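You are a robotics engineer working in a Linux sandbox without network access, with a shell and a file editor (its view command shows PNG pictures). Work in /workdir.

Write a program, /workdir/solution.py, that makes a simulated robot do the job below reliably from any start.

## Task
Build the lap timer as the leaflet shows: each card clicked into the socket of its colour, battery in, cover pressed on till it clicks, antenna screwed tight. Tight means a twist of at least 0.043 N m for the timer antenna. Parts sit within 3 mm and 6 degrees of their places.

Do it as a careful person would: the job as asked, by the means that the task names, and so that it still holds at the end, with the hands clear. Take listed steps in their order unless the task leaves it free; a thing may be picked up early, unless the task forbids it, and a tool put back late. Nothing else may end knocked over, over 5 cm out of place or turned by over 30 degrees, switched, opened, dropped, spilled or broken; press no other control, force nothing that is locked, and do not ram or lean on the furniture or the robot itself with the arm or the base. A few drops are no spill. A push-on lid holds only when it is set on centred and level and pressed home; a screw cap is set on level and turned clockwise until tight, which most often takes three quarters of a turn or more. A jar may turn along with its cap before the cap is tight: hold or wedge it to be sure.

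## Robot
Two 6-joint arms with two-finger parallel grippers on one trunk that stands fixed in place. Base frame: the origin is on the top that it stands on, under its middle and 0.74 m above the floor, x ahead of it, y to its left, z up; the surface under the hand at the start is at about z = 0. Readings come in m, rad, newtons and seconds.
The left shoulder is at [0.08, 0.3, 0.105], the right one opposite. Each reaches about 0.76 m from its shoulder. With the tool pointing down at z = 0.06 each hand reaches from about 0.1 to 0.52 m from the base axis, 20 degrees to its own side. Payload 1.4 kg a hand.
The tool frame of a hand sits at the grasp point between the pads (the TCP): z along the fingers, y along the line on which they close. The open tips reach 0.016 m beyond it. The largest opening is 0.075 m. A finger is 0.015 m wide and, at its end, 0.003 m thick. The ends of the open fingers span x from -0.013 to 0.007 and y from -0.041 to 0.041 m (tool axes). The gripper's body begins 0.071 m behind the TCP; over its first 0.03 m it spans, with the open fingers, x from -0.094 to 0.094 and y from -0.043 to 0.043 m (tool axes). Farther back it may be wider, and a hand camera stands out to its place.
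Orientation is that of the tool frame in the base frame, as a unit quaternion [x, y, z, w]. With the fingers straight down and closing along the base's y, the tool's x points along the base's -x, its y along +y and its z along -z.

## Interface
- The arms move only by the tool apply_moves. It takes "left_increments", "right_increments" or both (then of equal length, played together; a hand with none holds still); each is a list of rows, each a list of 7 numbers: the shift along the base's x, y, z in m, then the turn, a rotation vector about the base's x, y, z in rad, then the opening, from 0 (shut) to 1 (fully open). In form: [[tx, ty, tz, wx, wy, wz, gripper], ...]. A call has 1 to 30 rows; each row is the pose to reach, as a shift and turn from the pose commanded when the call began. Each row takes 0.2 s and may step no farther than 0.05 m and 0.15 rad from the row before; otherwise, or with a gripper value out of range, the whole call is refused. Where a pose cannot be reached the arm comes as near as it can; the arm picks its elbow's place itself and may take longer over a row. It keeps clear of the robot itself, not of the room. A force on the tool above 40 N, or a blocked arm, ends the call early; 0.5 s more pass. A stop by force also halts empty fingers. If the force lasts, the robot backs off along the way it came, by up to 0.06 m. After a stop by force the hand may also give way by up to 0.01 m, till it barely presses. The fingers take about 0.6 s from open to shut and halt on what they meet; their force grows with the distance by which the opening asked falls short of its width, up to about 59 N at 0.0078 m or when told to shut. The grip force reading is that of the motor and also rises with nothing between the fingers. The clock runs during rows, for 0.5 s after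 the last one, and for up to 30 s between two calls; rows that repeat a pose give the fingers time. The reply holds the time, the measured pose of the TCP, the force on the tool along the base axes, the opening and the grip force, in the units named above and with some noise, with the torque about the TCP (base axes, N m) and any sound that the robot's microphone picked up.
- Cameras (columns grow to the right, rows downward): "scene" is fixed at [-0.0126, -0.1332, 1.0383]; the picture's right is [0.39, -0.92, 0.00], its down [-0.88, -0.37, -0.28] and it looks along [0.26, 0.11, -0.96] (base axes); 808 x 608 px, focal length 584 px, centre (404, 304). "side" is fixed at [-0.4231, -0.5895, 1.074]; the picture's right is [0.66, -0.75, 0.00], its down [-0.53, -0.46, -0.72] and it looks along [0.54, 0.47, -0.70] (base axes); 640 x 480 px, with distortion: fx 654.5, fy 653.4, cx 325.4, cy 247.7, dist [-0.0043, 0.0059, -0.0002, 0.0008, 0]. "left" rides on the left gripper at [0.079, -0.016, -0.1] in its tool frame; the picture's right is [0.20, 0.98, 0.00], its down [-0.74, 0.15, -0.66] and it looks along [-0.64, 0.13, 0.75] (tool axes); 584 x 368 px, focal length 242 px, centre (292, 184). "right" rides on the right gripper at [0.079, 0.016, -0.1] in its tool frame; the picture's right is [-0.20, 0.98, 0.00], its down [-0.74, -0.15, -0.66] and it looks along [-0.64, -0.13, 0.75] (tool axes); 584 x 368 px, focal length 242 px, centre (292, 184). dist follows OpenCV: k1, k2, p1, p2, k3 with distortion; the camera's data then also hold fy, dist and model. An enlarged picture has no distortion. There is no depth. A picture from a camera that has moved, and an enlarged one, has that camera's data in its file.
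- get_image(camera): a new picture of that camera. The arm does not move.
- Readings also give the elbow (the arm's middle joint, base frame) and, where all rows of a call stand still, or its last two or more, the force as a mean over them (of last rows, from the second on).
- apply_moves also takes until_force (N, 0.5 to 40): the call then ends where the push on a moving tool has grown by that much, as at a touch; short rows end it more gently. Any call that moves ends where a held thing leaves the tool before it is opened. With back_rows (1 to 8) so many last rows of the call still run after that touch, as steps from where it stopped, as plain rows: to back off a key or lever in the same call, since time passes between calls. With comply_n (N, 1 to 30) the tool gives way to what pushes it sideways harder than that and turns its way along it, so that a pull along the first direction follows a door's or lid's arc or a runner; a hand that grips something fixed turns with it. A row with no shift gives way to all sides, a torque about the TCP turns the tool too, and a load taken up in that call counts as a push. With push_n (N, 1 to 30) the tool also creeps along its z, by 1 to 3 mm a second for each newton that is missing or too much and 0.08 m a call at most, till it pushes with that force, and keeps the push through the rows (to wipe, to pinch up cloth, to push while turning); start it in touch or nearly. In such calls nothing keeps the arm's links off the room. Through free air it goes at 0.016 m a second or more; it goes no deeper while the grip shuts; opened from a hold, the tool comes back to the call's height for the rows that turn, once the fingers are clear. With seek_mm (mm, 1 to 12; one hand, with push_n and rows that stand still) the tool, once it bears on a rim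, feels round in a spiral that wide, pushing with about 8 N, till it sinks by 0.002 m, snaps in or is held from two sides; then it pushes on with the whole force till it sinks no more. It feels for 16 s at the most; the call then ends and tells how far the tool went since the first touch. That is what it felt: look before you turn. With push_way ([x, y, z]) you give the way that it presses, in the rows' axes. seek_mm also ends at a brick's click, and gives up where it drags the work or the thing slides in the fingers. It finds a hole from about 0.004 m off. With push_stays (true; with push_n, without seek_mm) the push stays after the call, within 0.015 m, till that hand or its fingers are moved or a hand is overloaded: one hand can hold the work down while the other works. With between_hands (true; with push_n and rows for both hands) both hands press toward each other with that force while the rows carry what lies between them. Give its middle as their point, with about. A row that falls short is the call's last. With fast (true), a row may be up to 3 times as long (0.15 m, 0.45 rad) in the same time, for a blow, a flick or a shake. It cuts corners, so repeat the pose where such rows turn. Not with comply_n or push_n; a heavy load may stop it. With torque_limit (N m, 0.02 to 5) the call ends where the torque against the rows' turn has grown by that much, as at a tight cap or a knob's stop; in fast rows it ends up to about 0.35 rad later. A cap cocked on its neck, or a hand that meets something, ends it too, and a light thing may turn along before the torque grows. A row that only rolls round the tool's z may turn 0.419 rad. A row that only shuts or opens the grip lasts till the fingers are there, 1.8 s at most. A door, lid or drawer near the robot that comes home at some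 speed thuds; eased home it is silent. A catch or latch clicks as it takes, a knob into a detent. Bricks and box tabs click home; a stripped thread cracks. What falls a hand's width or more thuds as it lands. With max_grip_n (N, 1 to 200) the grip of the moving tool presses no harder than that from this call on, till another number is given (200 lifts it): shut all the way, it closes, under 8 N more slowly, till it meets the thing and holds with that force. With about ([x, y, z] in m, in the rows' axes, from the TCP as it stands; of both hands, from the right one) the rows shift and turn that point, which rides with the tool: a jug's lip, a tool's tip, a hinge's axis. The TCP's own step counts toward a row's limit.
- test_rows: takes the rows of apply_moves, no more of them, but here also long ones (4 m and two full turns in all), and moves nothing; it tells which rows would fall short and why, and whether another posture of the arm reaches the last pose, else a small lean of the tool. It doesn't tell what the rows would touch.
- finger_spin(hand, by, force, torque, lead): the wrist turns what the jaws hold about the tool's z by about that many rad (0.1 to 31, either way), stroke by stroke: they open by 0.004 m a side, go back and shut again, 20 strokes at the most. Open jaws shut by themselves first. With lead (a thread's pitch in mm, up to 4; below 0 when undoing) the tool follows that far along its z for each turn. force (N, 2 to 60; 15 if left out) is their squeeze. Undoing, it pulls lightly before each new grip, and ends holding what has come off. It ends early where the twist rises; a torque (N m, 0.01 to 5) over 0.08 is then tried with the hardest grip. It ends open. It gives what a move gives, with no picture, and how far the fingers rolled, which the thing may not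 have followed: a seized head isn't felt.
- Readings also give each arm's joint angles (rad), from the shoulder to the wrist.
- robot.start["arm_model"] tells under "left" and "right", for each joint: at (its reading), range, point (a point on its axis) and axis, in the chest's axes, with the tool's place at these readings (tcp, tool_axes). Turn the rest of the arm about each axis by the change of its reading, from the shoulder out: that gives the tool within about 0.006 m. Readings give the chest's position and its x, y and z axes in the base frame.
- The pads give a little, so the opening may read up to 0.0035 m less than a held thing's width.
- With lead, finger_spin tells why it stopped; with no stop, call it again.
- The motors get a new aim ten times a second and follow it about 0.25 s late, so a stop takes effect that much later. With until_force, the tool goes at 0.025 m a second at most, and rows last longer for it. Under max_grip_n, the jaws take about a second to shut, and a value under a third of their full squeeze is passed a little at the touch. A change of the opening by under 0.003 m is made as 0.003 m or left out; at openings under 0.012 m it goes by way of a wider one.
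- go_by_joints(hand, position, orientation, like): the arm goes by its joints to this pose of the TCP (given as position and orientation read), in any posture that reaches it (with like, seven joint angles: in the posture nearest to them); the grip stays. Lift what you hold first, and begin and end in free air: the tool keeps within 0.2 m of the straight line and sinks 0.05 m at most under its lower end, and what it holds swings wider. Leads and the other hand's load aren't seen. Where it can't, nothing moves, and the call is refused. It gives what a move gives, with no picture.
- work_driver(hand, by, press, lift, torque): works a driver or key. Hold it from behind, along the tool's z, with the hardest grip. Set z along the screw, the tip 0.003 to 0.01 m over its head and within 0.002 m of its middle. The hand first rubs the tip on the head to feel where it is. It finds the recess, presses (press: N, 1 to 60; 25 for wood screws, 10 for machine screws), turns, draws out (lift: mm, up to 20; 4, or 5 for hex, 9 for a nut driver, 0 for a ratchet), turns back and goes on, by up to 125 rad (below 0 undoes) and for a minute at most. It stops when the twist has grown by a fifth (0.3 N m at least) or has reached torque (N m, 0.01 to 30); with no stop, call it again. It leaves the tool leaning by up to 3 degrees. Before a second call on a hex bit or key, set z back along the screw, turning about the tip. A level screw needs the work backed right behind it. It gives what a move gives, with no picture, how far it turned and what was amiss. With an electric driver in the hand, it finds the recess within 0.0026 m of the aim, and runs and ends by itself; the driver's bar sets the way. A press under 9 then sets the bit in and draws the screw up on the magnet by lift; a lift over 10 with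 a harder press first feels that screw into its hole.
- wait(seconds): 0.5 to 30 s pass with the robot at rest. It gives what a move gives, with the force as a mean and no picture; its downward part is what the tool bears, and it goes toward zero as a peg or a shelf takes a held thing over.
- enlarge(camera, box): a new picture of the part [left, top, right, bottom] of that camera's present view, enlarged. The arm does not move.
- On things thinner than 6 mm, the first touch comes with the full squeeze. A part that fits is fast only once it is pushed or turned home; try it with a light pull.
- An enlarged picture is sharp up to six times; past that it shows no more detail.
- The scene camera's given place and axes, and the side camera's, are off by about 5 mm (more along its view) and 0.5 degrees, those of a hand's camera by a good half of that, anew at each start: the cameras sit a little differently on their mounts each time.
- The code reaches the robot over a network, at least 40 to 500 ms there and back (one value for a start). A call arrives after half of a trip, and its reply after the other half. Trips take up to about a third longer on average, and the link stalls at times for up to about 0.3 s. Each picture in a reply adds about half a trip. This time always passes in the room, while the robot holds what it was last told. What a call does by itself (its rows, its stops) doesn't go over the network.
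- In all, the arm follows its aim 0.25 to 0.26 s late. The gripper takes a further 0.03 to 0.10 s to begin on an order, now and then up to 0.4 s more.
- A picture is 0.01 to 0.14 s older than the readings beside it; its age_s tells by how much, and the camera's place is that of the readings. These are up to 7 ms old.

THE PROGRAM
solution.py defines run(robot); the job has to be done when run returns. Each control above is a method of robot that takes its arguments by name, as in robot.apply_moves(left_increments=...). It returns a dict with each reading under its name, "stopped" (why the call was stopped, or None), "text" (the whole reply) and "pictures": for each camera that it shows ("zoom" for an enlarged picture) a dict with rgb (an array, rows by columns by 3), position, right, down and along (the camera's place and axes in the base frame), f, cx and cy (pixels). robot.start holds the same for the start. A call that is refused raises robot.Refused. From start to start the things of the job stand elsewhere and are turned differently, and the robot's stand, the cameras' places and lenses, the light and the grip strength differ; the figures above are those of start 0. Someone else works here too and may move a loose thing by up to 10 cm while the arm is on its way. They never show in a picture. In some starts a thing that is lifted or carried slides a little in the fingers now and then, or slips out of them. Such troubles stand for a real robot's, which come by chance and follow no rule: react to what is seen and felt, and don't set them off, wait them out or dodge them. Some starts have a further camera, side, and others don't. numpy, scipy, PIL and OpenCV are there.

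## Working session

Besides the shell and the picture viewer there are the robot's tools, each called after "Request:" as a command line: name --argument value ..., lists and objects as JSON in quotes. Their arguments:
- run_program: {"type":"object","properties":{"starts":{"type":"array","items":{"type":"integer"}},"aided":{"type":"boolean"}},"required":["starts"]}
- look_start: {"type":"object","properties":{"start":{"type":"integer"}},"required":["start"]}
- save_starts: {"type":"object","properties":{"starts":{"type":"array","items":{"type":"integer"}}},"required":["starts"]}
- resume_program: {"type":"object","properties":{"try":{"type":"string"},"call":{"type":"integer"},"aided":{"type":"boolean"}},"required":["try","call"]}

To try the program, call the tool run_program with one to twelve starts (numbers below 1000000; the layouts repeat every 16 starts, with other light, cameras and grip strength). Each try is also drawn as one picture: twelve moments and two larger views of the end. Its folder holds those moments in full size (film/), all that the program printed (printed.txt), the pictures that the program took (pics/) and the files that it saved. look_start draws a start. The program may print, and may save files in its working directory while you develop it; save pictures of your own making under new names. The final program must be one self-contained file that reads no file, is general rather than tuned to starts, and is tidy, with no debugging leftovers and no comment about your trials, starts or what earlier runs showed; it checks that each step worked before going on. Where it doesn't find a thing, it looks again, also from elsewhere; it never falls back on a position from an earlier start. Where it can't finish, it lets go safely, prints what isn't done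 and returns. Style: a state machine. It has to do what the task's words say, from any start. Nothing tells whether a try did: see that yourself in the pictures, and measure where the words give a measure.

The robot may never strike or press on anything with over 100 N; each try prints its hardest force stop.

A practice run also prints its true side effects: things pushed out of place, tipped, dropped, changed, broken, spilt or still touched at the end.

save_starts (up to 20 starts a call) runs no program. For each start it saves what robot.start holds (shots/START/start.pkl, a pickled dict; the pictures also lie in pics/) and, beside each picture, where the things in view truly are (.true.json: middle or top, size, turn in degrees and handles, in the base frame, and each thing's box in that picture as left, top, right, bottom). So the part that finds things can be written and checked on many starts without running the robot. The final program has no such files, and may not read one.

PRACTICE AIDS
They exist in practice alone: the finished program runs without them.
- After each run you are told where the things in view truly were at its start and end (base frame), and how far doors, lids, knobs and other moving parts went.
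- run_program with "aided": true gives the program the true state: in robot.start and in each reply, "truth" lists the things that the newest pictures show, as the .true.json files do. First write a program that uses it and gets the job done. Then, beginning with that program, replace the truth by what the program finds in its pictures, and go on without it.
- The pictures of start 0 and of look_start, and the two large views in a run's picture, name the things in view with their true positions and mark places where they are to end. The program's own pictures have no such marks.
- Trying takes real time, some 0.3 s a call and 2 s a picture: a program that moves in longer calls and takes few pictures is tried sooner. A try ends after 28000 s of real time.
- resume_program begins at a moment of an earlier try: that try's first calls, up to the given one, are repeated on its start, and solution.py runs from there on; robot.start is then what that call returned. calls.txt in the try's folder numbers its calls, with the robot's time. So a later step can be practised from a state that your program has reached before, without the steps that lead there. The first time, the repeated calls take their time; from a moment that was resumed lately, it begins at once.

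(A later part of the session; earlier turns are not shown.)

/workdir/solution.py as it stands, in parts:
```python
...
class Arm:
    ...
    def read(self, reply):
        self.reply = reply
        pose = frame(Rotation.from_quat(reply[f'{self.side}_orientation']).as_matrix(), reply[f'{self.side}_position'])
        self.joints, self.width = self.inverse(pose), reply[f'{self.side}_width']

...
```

```bash
cd /workdir; cmp solution.py final_043.py && echo same; ls runs/043_start208 runs/043_start208/film; cat runs/043_start208/printed.txt; tail -8 runs/043_start208/calls.txt | cut -c1-260; python3 -c "
from PIL import Image
import glob
for f in sorted(glob.glob('runs/043_start208/film/*')): print(f, Image.open(f).size if f.endswith('png') else '')
print(Image.open('runs/043_start208/film.png').size)"
```

```text
same
runs/043_start208:
calls.txt
film
film.png
pics
printed.txt
solution.py

runs/043_start208/film:
00_0s.png
01_34s.png
02_100s.png
03_150s.png
04_215s.png
05_302s.png
06_469s.png
07_646s.png
08_799s.png
09_942s.png
10_1169s.png
11_1343s.png
Trying again, as the yellow card has slid too far in the fingers.
Trying again, as the left hand is blocked.
Trying again, as the battery slipped from the left hand.
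The lap timer is built.
600 1319.2 s apply_moves
601 1331.8 s finger_spin
602 1333.4 s apply_moves
603 1334.5 s go_by_joints
604 1336.4 s apply_moves
605 1336.8 s enlarge
606 1337.5 s enlarge
607 1343.0 s apply_moves
runs/043_start208/film/00_0s.png (640, 400)
runs/043_start208/film/01_34s.png (640, 400)
runs/043_start208/film/02_100s.png (640, 400)
runs/043_start208/film/03_150s.png (640, 400)
runs/043_start208/film/04_215s.png (640, 400)
runs/043_start208/film/05_302s.png (640, 400)
runs/043_start208/film/06_469s.png (640, 400)
runs/043_start208/film/07_646s.png (640, 400)
runs/043_start208/film/08_799s.png (640, 400)
runs/043_start208/film/09_942s.png (640, 400)
runs/043_start208/film/10_1169s.png (640, 400)
runs/043_start208/film/11_1343s.png (640, 400)
(1280, 1000)
```

View /workdir/runs/043_start208/film.png

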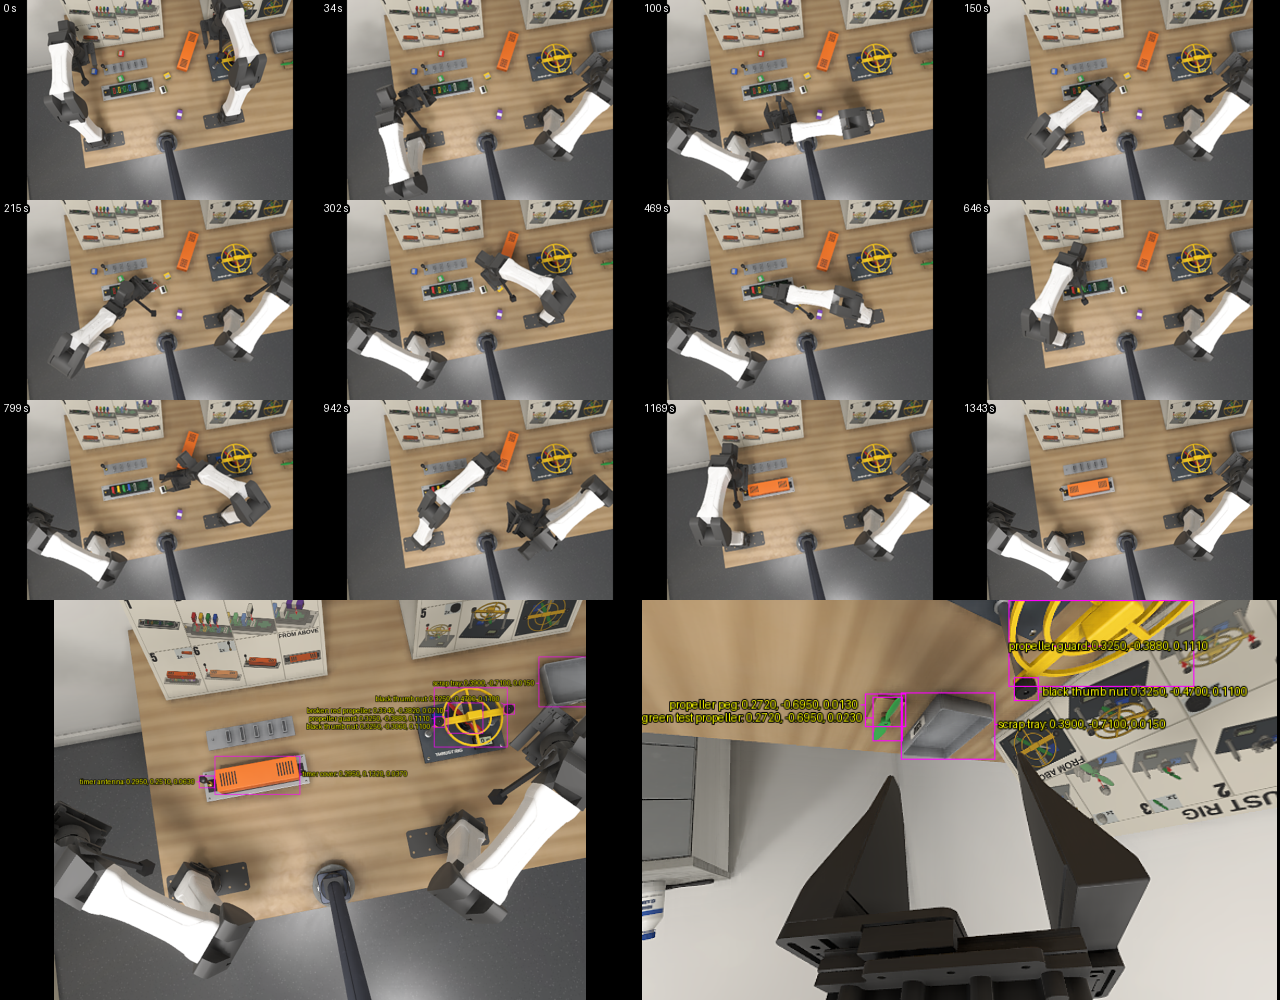

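```bash
cd /workdir; ls runs/043_start208/pics | tail -8; python3 - <<'EOF'
import glob,cv2,numpy as np,os
ims=[]
for r in sorted(glob.glob('runs/043_start*')):
    fs=sorted(f for f in glob.glob(r+'/pics/*') if f.endswith(('.png','.jpg')))
    end=sorted(glob.glob(r+'/film/*.png'))[-1]
    a=cv2.resize(cv2.imread(end)[:, 55:585],(371,280)); 
    b=cv2.imread(fs[-1]); s=min(280/b.shape[0],300/b.shape[1]); b=cv2.resize(b,None,fx=s,fy=s); c=np.zeros((280,300,3),np.uint8); c[:b.shape[0],:b.shape[1]]=b
    im=np.hstack([a,c]); cv2.putText(im,r[-3:],(4,26),0,.9,(0,255,255),2); ims.append(im)
cv2.imwrite('/tmp/ends043.png',np.vstack([np.hstack(ims[i:i+3]) for i in range(0,12,3)]))
EOF
for r in runs/043_start*; do echo $r spins $(grep -c finger_spin $r/calls.txt); done
```

```text
624_zoom.json
624_zoom.png
625_zoom.json
625_zoom.png
664_zoom.json
664_zoom.png
665_zoom.json
665_zoom.png
runs/043_start208 spins 7
runs/043_start209 spins 6
runs/043_start210 spins 7
runs/043_start211 spins 7
runs/043_start213 spins 6
runs/043_start215 spins 7
runs/043_start216 spins 6
runs/043_start217 spins 7
runs/043_start218 spins 7
runs/043_start220 spins 7
runs/043_start221 spins 7
runs/043_start223 spins 6
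```

View /tmp/ends043.png

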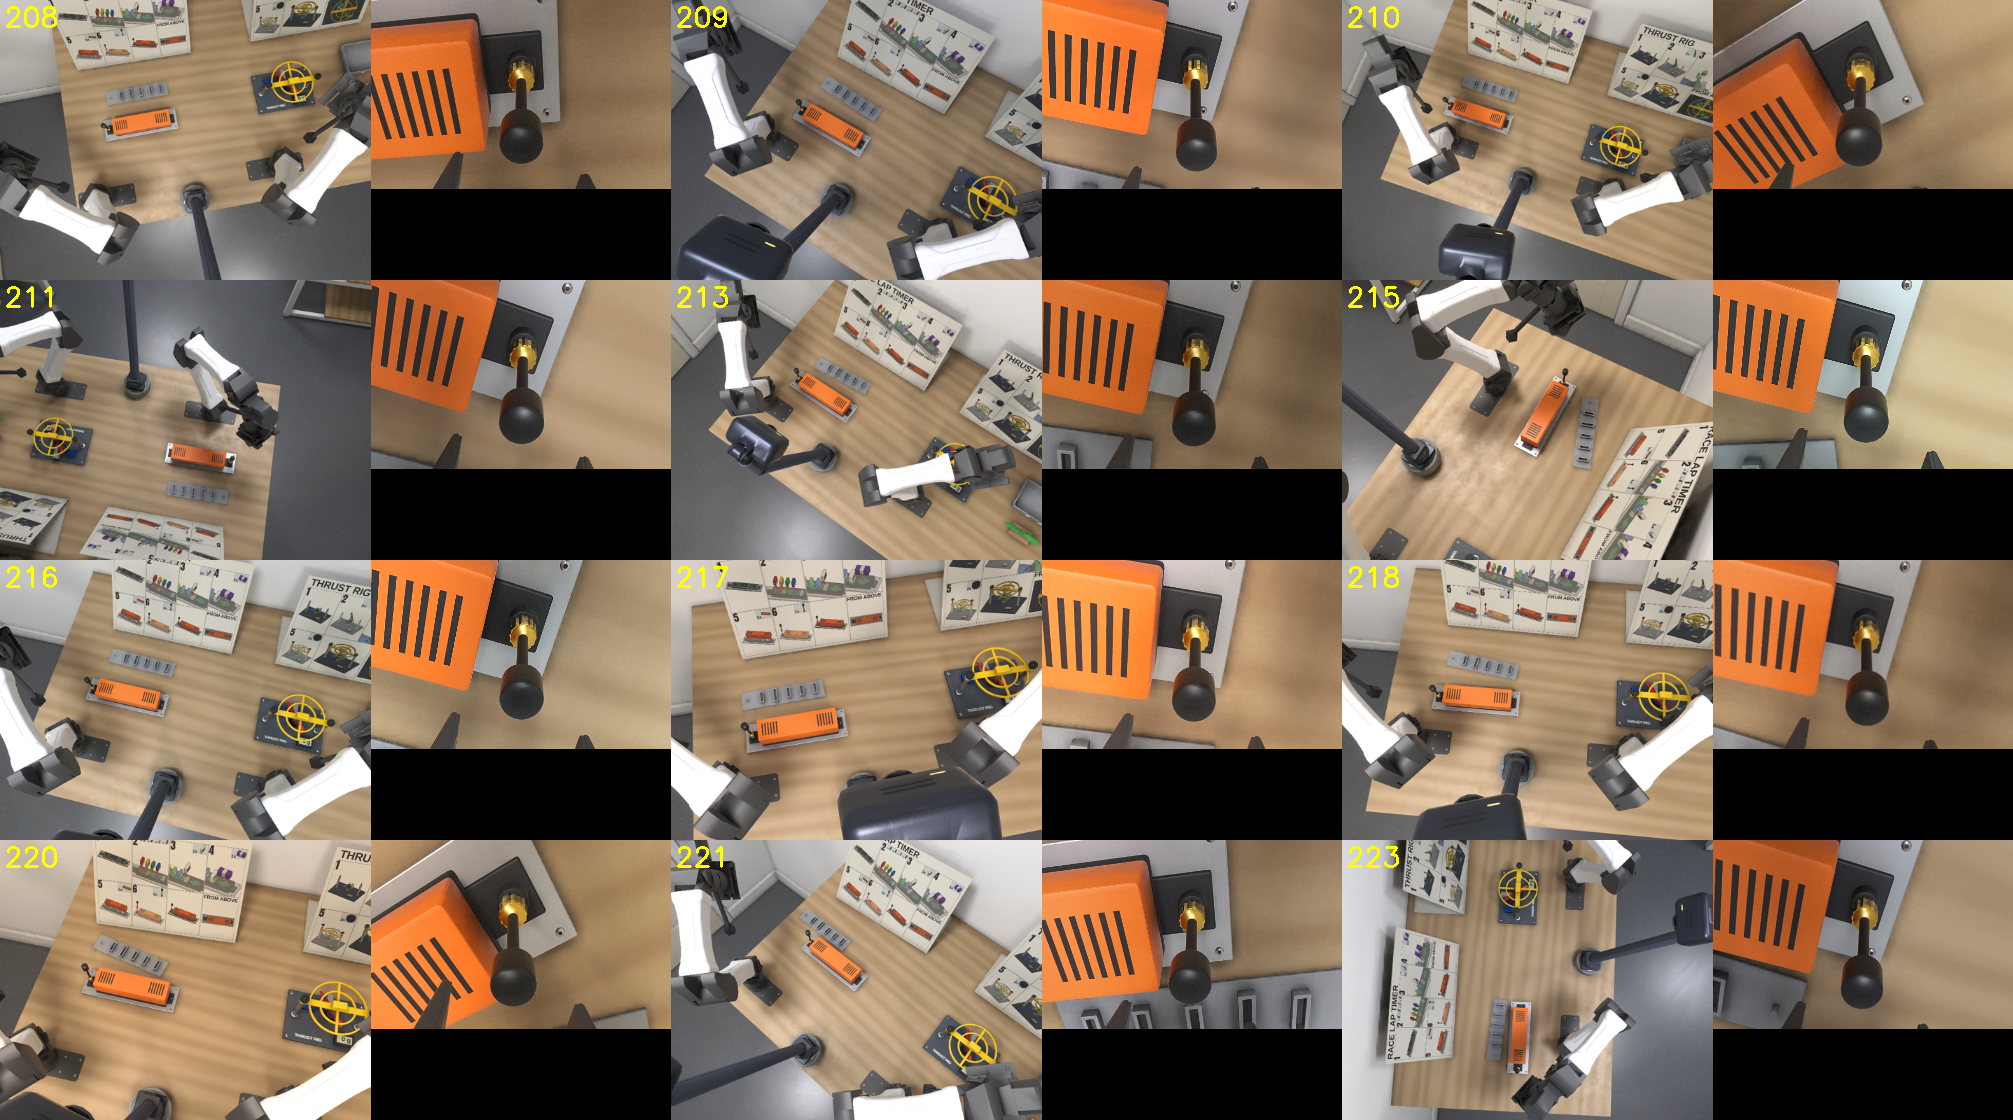

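```bash
cd /workdir; grep -v -E "^[0-9]+ [0-9.]+ s [a-z_]+$" runs/043_start208/calls.txt | head; awk '$3=="s" && $4!="apply_moves" && $4!="test_rows"' runs/043_start208/calls.txt | awk '{printf "%s:%s:%s ", $1, $2, substr($4,1,3)}'; echo; ls runs/043_start208/pics | grep png | tr '\n' ' '; echo; ls runs/043_start218/pics | grep png | tail -28 | tr '\n' ' '; grep -n -B3 -A22 "is blocked" solution.py | head -80
```

```text
3:6.8:enl 4:7.4:enl 5:8.1:enl 6:8.8:enl 7:10.2:enl 8:11.5:enl 9:12.9:enl 10:14.3:enl 11:15.0:enl 12:16.4:enl 13:17.1:enl 14:18.4:enl 15:19.6:enl 16:21.3:enl 17:22.4:enl 18:24.1:enl 19:24.9:enl 20:25.7:enl 21:27.0:enl 22:28.2:enl 23:31.3:go_ 25:34.5:enl 26:35.2:enl 28:38.7:enl 30:44.4:enl 32:49.0:enl 34:52.5:enl 36:55.7:enl 39:68.2:enl 42:79.1:go_ 44:83.0:enl 45:83.7:enl 47:86.7:enl 49:92.3:enl 51:95.6:enl 53:100.3:enl 55:108.1:enl 57:112.7:enl 59:118.6:enl 63:126.9:enl 74:142.2:enl 76:147.6:enl 86:169.4:enl 95:182.7:enl 99:197.4:enl 100:198.0:enl 102:200.1:enl 109:211.0:enl 113:223.6:enl 116:227.6:enl 117:228.4:enl 125:241.4:go_ 128:245.3:enl 129:246.1:enl 132:254.4:enl 136:264.2:enl 145:277.1:enl 147:285.3:enl 155:302.5:enl 161:312.4:enl 164:322.7:enl 165:323.4:enl 167:325.6:enl 174:336.6:enl 178:350.1:enl 181:353.9:enl 182:354.7:enl 186:373.2:enl 192:387.7:enl 193:389.3:enl 194:397.8:enl 195:405.2:enl 198:419.6:enl 204:439.6:enl 206:445.5:enl 214:462.1:enl 222:474.1:enl 225:483.6:enl 226:484.3:enl 228:486.6:enl 235:497.8:enl 239:510.8:enl 242:514.5:enl 243:515.3:enl 250:527.4:go_ 253:531.2:enl 254:532.0:enl 257:540.4:enl 260:544.8:enl 274:562.7:enl 275:563.8:enl 278:568.4:enl 285:579.8:enl 287:585.5:enl 296:604.1:enl 303:615.3:enl 306:623.5:enl 307:624.2:enl 309:626.6:enl 317:638.7:enl 321:650.7:enl 324:654.5:enl 325:655.3:enl 330:665.8:go_ 333:669.5:enl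 334:670.3:enl 337:680.9:enl 340:685.0:enl 347:696.0:enl 349:703.1:enl 357:720.3:enl 363:730.3:enl 366:738.0:enl 367:738.7:enl 369:741.3:enl 375:751.2:enl 379:763.7:enl 382:767.2:enl 383:768.0:enl 390:779.8:go_ 393:783.5:enl 394:784.5:enl 397:793.5:enl 400:799.4:enl 406:810.5:enl 409:818.9:enl 410:819.6:enl 412:822.5:enl 418:832.8:enl 422:847.4:enl 425:851.4:enl 426:852.2:enl 438:869.9:go_ 441:873.5:enl 442:874.4:enl 445:882.6:enl 448:889.7:enl 456:903.9:go_ 458:908.9:enl 459:910.0:enl 462:916.8:enl 471:930.7:enl 475:943.8:enl 477:946.3:enl 478:947.2:enl 481:950.4:enl 482:951.2:enl 493:977.6:go_ 496:981.4:enl 497:982.2:enl 501:996.7:enl 504:1001.5:enl 512:1013.0:enl 514:1017.6:enl 521:1032.9:enl 528:1043.9:enl 531:1052.1:enl 533:1054.7:enl 534:1055.3:enl 535:1056.6:enl 544:1076.5:go_ 547:1080.4:enl 548:1081.1:enl 549:1082.0:enl 552:1095.0:enl 556:1102.7:enl 563:1114.5:enl 565:1120.2:enl 568:1123.5:enl 569:1124.1:enl 577:1161.6:fin 579:1164.9:go_ 581:1189.1:fin 583:1191.8:go_ 585:1218.5:fin 587:1220.9:go_ 589:1252.1:fin 591:1254.8:go_ 593:1295.2:fin 595:1297.8:go_ 597:1315.1:fin 599:1317.8:go_ 601:1331.8:fin 603:1334.5:go_ 605:1336.8:enl 606:1337.5:enl 
000_left.png 000_right.png 000_scene.png 000_side.png 004_zoom.png 005_zoom.png 006_zoom.png 007_zoom.png 008_zoom.png 009_zoom.png 011_zoom.png 012_zoom.png 013_zoom.png 014_zoom.png 015_zoom.png 017_zoom.png 018_zoom.png 019_zoom.png 020_zoom.png 022_zoom.png 023_zoom.png 024_zoom.png 025_zoom.png 026_zoom.png 031_zoom.png 032_zoom.png 034_zoom.png 037_zoom.png 039_zoom.png 042_zoom.png 045_zoom.png 049_zoom.png 056_zoom.png 057_zoom.png 059_zoom.png 062_zoom.png 064_zoom.png 067_zoom.png 070_zoom.png 072_zoom.png 075_zoom.png 080_zoom.png 093_zoom.png 095_zoom.png 107_zoom.png 118_zoom.png 123_zoom.png 124_zoom.png 126_zoom.png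 134_zoom.png 139_zoom.png 143_zoom.png 144_zoom.png 156_zoom.png 157_zoom.png 161_zoom.png 165_zoom.png 175_zoom.png 178_zoom.png 187_zoom.png 193_zoom.png 197_zoom.png 198_zoom.png 200_zoom.png 208_zoom.png 212_zoom.png 215_zoom.png 217_zoom.png 222_zoom.png 228_zoom.png 229_zoom.png 230_zoom.png 232_zoom.png 236_zoom.png 242_zoom.png 245_zoom.png 253_zoom.png 262_zoom.png 265_zoom.png 266_zoom.png 268_zoom.png 276_zoom.png 280_zoom.png 283_zoom.png 284_zoom.png 295_zoom.png 296_zoom.png 299_zoom.png 302_zoom.png 317_zoom.png 318_zoom.png 321_zoom.png 329_zoom.png 331_zoom.png 340_zoom.png 348_zoom.png 351_zoom.png 352_zoom.png 354_zoom.png 362_zoom.png 367_zoom.png 370_zoom.png 371_zoom.png 379_zoom.png 380_zoom.png 384_zoom.png 387_zoom.png 394_zoom.png 396_zoom.png 405_zoom.png 411_zoom.png 414_zoom.png 415_zoom.png 417_zoom.png 423_zoom.png 428_zoom.png 431_zoom.png 432_zoom.png 442_zoom.png 443_zoom.png 446_zoom.png 450_zoom.png 456_zoom.png 459_zoom.png 460_zoom.png 462_zoom.png 468_zoom.png 473_zoom.png 476_zoom.png 477_zoom.png 492_zoom.png 493_zoom.png 496_zoom.png 500_zoom.png 510_zoom.png 511_zoom.png 514_zoom.png 523_zoom.png 528_zoom.png 530_zoom.png 531_zoom.png 534_zoom.png 535_zoom.png 549_zoom.png 550_zoom.png 555_zoom.png 558_zoom.png 566_zoom.png 568_zoom.png 575_zoom.png 582_zoom.png 586_zoom.png 588_zoom.png 589_zoom.png 590_zoom.png 602_zoom.png 603_zoom.png 604_zoom.png 607_zoom.png 611_zoom.png 619_zoom.png 621_zoom.png 624_zoom.png 625_zoom.png 664_zoom.png 665_zoom.png 
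471_zoom.png 474_zoom.png 475_zoom.png 476_zoom.png 477_zoom.png 489_zoom.png 490_zoom.png 491_zoom.png 492_zoom.png 496_zoom.png 500_zoom.png 506_zoom.png 508_zoom.png 513_zoom.png 514_zoom.png 515_zoom.png 517_zoom.png 518_zoom.png 519_zoom.png 522_zoom.png 529_zoom.png 531_zoom.png 534_zoom.png 535_zoom.png 536_zoom.png 575_zoom.png 576_zoom.png 577_zoom.png 956-                raise Trouble(f'the {self.side} hand was stopped: {stopped}')
957-            tolerance *= 1.08
958-        if apart(self.tool, target)[0] > 4 * MM:
959:            raise Blocked(f'the {self.side} hand is blocked')
960-
961-
962-# -------------------------------------------------------------------------------------------- eyes
963-
964-BENCH_AREA = ((-.06, -.48), (.58, .56))
965-NOTHING = Fit(None, 0., 0)
966-
967-
968-def better(*fits):
969-    return max(fits, key=lambda one: one.quality * one.support ** .25)
970-
971-
972-class Camera:
973-    """A fixed camera, or the one that rides on an arm."""
974-
975-    def __init__(self, robot, name, arms, arm=None):
976-        self.robot, self.name, self.arms, self.arm = robot, name, arms, arm
977-        self.sample = robot.start['pictures'][name]
978-        self.gains = white_balance(self.sample)
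979-        self.correction, self.anchored = np.eye(4), False
980-        self.stated_mount = arm and arm.mount
981-
```

```bash
cd /workdir; python3 - <<'EOF'
import cv2,numpy as np
def tile(r,n):
    b=cv2.imread(f'runs/043_start{r}/pics/{n:03d}_zoom.png'); s=min(230/b.shape[0],300/b.shape[1]); b=cv2.resize(b,None,fx=s,fy=s); c=np.zeros((230,300,3),np.uint8); c[:b.shape[0],:b.shape[1]]=b[:230,:300]
    cv2.putText(c,f'{r}:{n}',(4,22),0,.7,(0,255,255),2); return c
ims=[tile(208,n) for n in (208,212,215,217,222,228,229,230,232,236,242,245, 500,510,511,514,523,528,530,531,534,535,549,550)]+[tile(218,n) for n in (500,506,508,513,514,515,517,518,519,522,529,531)]
cv2.imwrite('/tmp/tr.png',np.vstack([np.hstack(ims[i:i+6]) for i in range(0,len(ims),6)]))
EOF
```

```text
(no output)
```

View /tmp/tr.png

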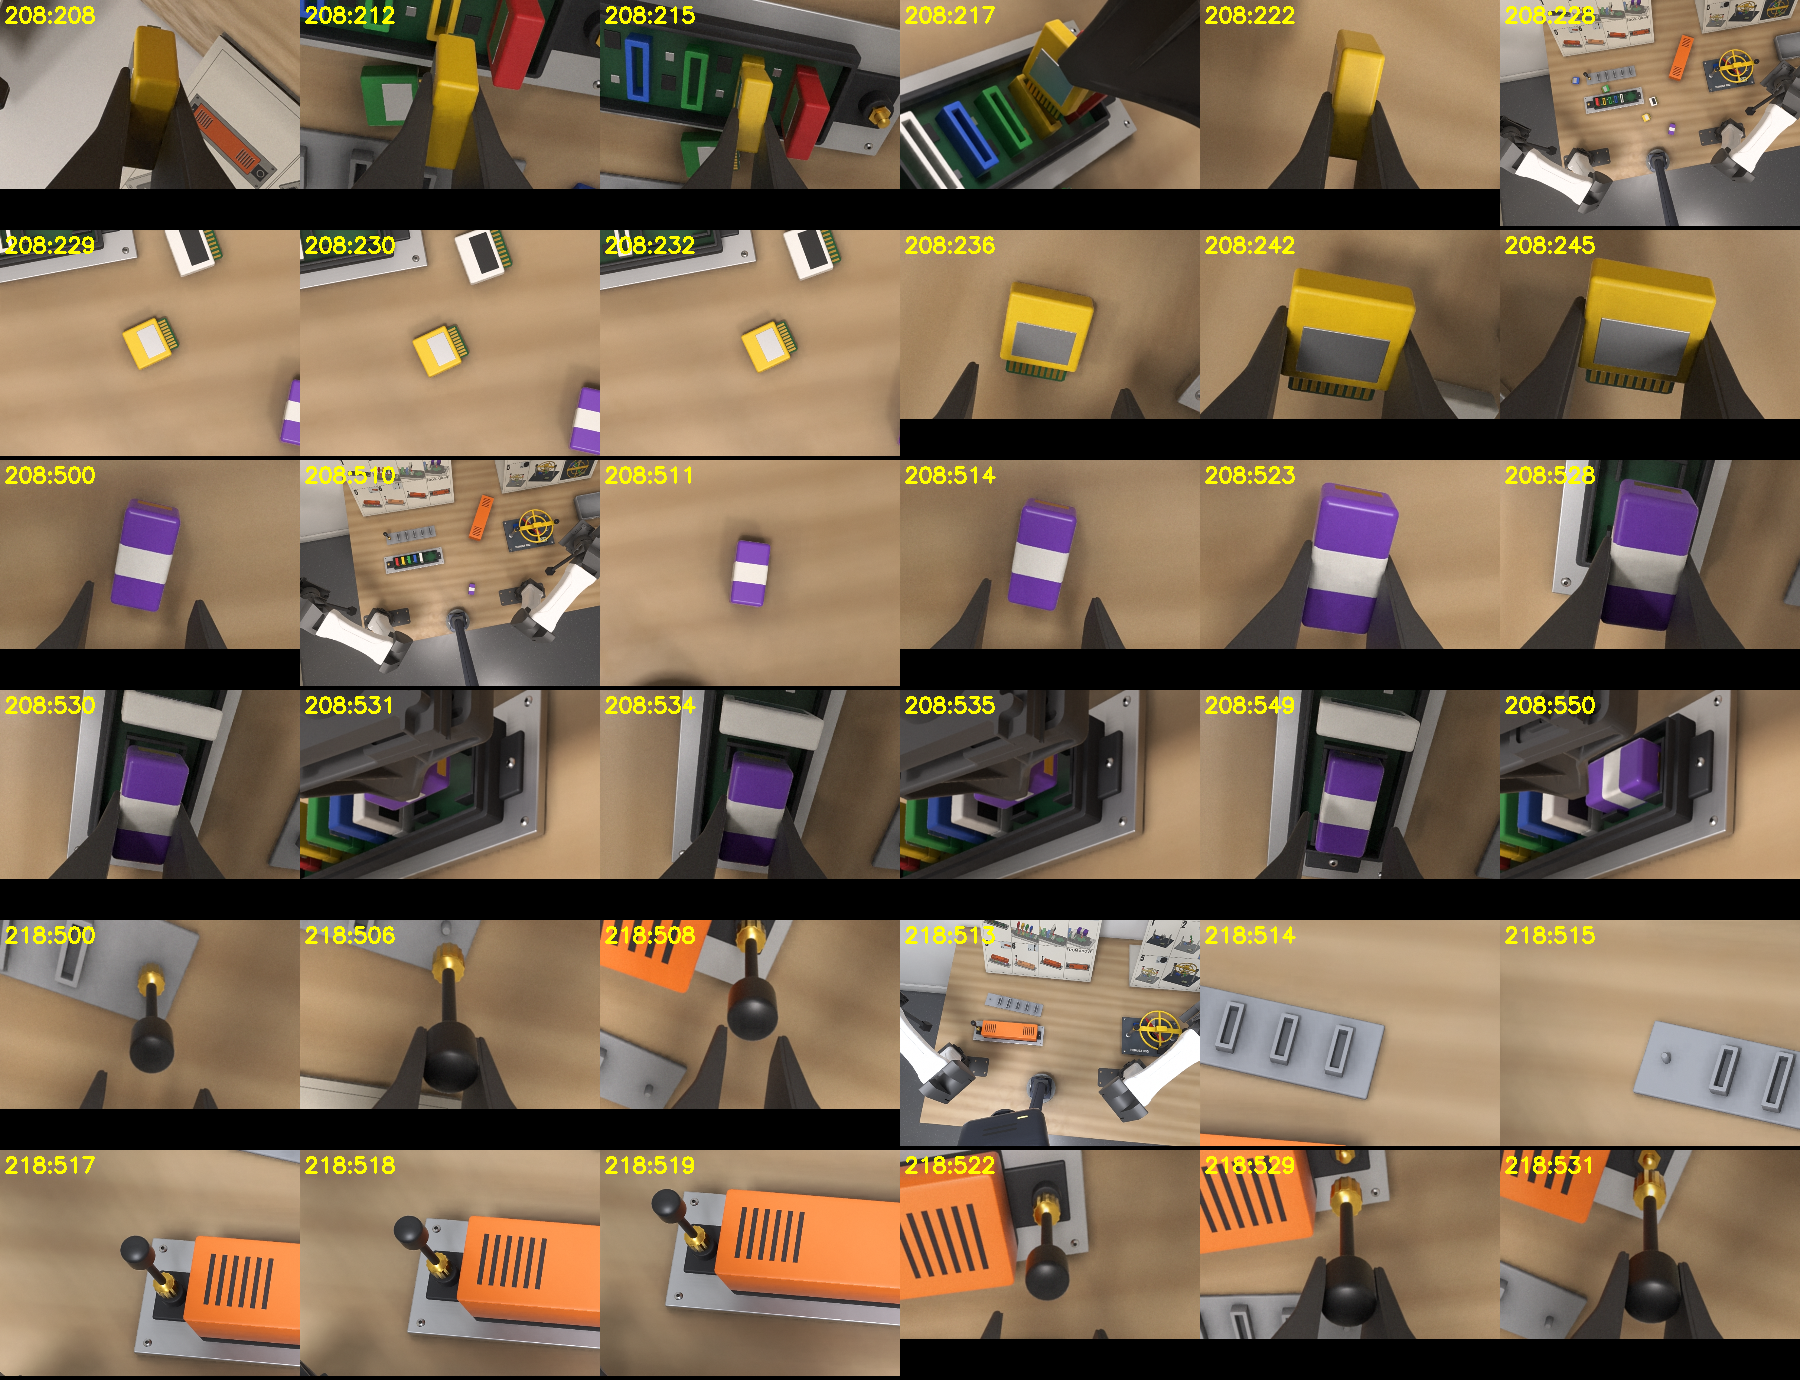

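```bash
cd /workdir; python3 - <<'EOF'
import cv2,numpy as np
def tile(r,n):
    b=cv2.imread(f'runs/043_start{r}/pics/{n:03d}_zoom.png'); s=min(400/b.shape[0],600/b.shape[1]); b=cv2.resize(b,None,fx=s,fy=s); c=np.zeros((400,600,3),np.uint8); c[:b.shape[0],:b.shape[1]]=b[:400,:600]
    cv2.putText(c,f'{r}:{n}',(4,22),0,.7,(0,255,255),2); return c
ims=[tile(208,n) for n in (299,302,317,318,321,329)]
cv2.imwrite('/tmp/tr.png',np.vstack([np.hstack(ims[i:i+3]) for i in range(0,len(ims),3)]))
EOF
sed -n 257,286p runs/043_start208/calls.txt | tr '\n' ';'; sed -n 925,960p solution.py
```

```text
257 540.4 s enlarge;258 541.4 s test_rows;259 544.3 s apply_moves;260 544.8 s enlarge;261 545.8 s test_rows;262 547.4 s apply_moves;263 548.9 s apply_moves;264 550.0 s apply_moves;265 551.1 s apply_moves;266 552.1 s apply_moves;267 553.2 s apply_moves;268 554.3 s apply_moves;269 555.4 s apply_moves;270 556.4 s apply_moves;271 557.7 s apply_moves;272 559.4 s apply_moves;273 562.3 s apply_moves;274 562.7 s enlarge;275 563.8 s enlarge;276 565.1 s test_rows;277 568.0 s apply_moves;278 568.4 s enlarge;279 569.7 s test_rows;280 571.4 s apply_moves;281 572.9 s apply_moves;282 574.0 s apply_moves;283 577.4 s apply_moves;284 579.4 s apply_moves;285 579.8 s enlarge;286 585.0 s apply_moves;        if np.abs(self.joints - goal).max() > .05:
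            self.travel(goal)
        self.correction = self.stand

    def line(self, start, target, step):
        distance, angle = apart(start, target)
        count = int(max(distance, .1 * angle) / step) + 1
        qs = self.solve([blend(start, target, k / count) for k in range(1, count + 1)], spare=.005)
        if qs is None:
            raise Trouble(f'the {self.side} hand cannot reach')
        return qs

    def glide(self, *targets, step=8 * MM, boldness=.7):
        """Goes straight from pose to pose, each joint's aim running ahead by what its friction holds back."""
        joints, aims = self.joints, [self.aim]
        for start, target in zip((self.tool, *targets), targets):
            qs = self.line(start, target, step)
            way, lead, joints = qs[-1] - joints, aims[-1] - joints, qs[-1]
            wanted = np.sign(way) * np.clip(lead * np.sign(way), boldness * STICTION, 2 * STICTION)
            qs = np.where(np.abs(way) > .0015, qs + wanted, qs - way + .3 * np.clip(lead, -STICTION, STICTION))
            aims += [*self.spaced([aims[-1], qs[0]], .04), *qs[1:]]
        return self.play(aims[1:])

    def settle(self, target, tolerance=MM, point=np.eye(4)):
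        """Glides, less boldly each time, until the readings put a point of the tool within the tolerance."""
        for boldness in np.geomspace(.7, .15, 8):
            distance, angle = apart(self.tool @ point, target @ point)
            if distance < tolerance and angle < tolerance / (60 * MM):
                return
            stopped = self.glide(target, boldness=boldness)
            if stopped not in (None, 'out of reach'):
                raise Trouble(f'the {self.side} hand was stopped: {stopped}')
            tolerance *= 1.08
        if apart(self.tool, target)[0] > 4 * MM:
            raise Blocked(f'the {self.side} hand is blocked')
```

View /tmp/tr.png

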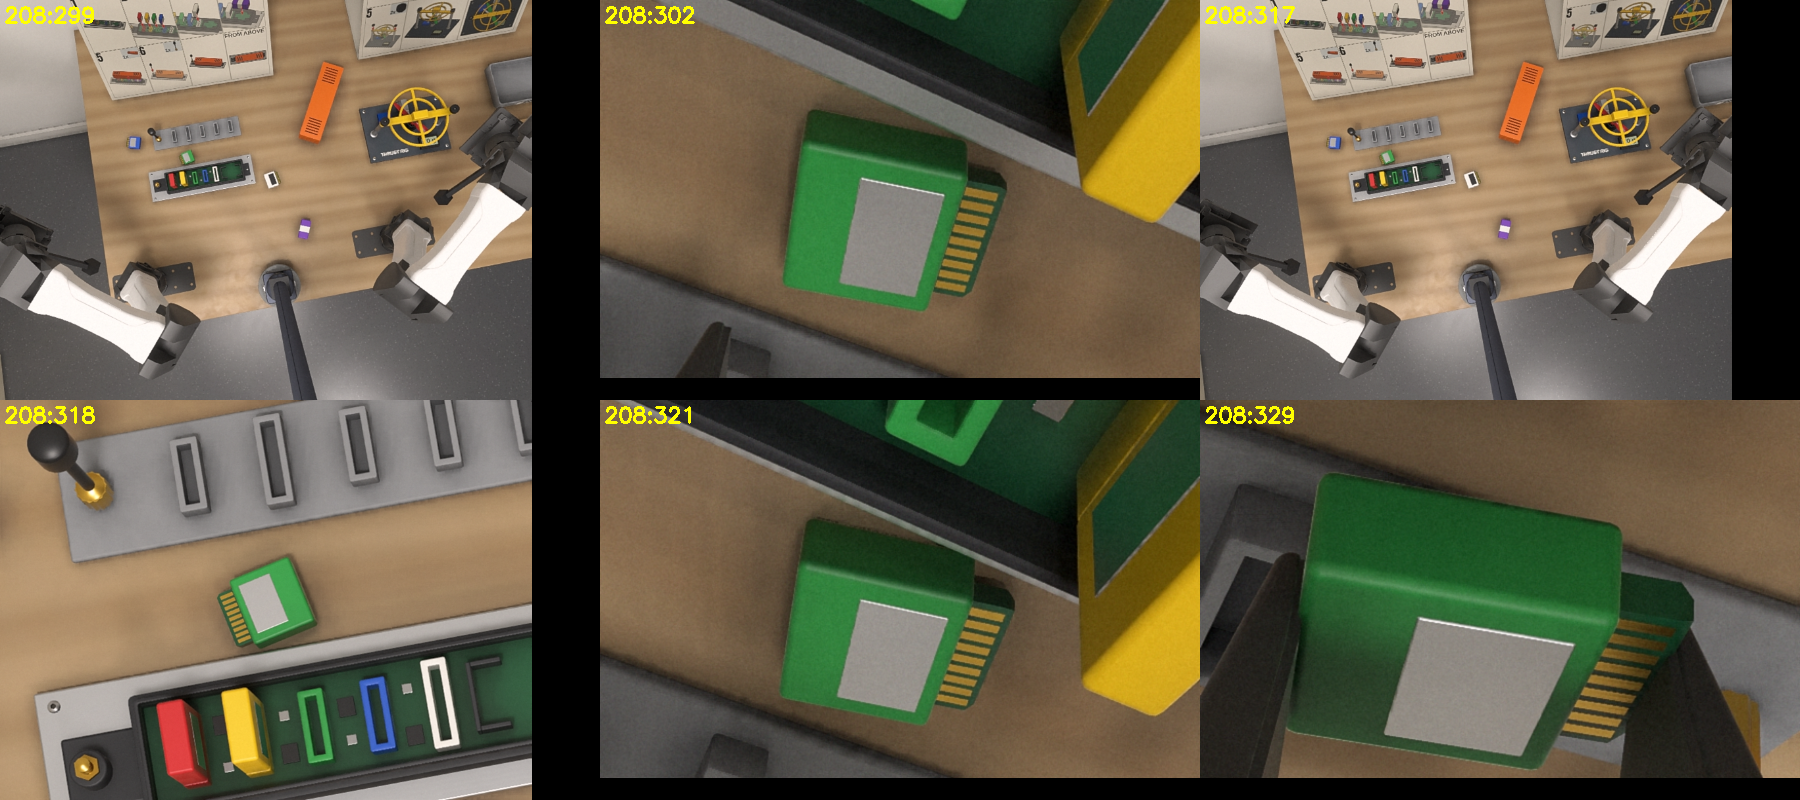

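```bash
cd /workdir; cmp solution.py runs/043_start223/solution.py && echo "identical to the tested file"; grep -n -E "^(import|from) " solution.py | tr '\n' ';'; echo; grep -n -E "print\(|open\(|pickle|imwrite|truth|DBG" solution.py; echo; grep -n -o -E "  # .*|^ *# [A-Za-z].*" solution.py | cut -c1-150; python3 - <<'EOF'
import ast,re
s=open('solution.py').read(); t=ast.parse(s)
names=[n.name for n in ast.walk(t) if isinstance(n,(ast.FunctionDef,ast.ClassDef))]+[x.id for n in t.body if isinstance(n,ast.Assign) for tg in n.targets for x in ast.walk(tg) if isinstance(x,ast.Name)]
print('unused:',[n for n in set(names) if len(re.findall(r'\b%s\b'%n,s,re.I))<2])
EOF
sed -n 1,14p solution.py
```

```text
identical to the tested file
9:import contextlib;10:import copy;11:import enum;12:import functools;13:import itertools;14:import re;15:from collections import Counter, namedtuple;17:import cv2;18:import numpy as np;19:from scipy.optimize import least_squares;20:from scipy.spatial import ConvexHull;21:from scipy.spatial.transform import Rotation;
1618:                print(f'Trying again, as {trouble}.')
2018:        print('Not fitted: ' + ', '.join(missing) + '.' if missing else 'The lap timer is built.')

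99:  # every camera is balanced so that the wood has this colour
100:  # paint: hue in degrees, tolerance, least saturation
103:  # paint: brightness relative to the wood where it begins and is sure, most saturation
147:  # outward, if it is a mere patch
209:  # it mirrors anything, so go by the paint round it
422:  # height: width, of its nut and its knob
519:# A part without a chamfer goes in corner first: the corner dips to a depth, starting so far inward of its place,
520:# and slides beyond that place (mm), while the part leans along and across (degrees).
653:  # how far each joint trails its aim, rad
656:  # the robot keeps its arms about this far apart by itself
657:  # mm from the tool's origin to the fingertips
729:    # Kinematics
774:    # Keeping clear
833:    # Moving
1058:    # Finding
1072:  # seen edge on, a card would match any strip of its colour
1207:    # Calibrating
1277:    # Measuring
1323:  # mm above a grip from which the hand looks and comes down
1324:  # mm between the hands before and after a part changes over
1325:  # how much wider than the part the left hand opens for that
1327:# Tool is where the hand closes, on a part of that width; direct tells that the part need not be laid down again.
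1328:# With a sweep the hand does not close there, but moves by it and so pushes the part along the bench.
1381:  # of the giving pads, seen from the taking tool
1587:  # to any one state for any one part
1588:  # counts for so many visits more
1589:  # N
1590:  # mm; a hand that sinks this far past the seat is sliding over its part
1591:  # N m, with a good margin over what counts as tight
1592:  # from the tool to the antenna's middle; held farther out, it would escape the fingers
1593:  # rad; an antenna that gets tight sooner is cross-threaded
1617:  # whatever it is, the hands must not be left in the work
1623:    # Getting to know the bench
1676:    # Picking up
1795:    # Fitting
1983:    # When things go wrong
unused: []
"""Builds the lap timer: five cards, battery, cover and antenna.

Things are found by matching their shapes to the pictures. The cards lie flat, so the right hand picks
each one up by its edges and gives it to the left hand, which fits every part. A part that the proper
hand cannot take where it lies is first laid down elsewhere. Job, at the end, is the state machine.

Poses are 4 x 4 matrices in metres; shapes are written in millimetres.
"""
import contextlib
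import copy
import enum
import functools
import itertools
import re
```

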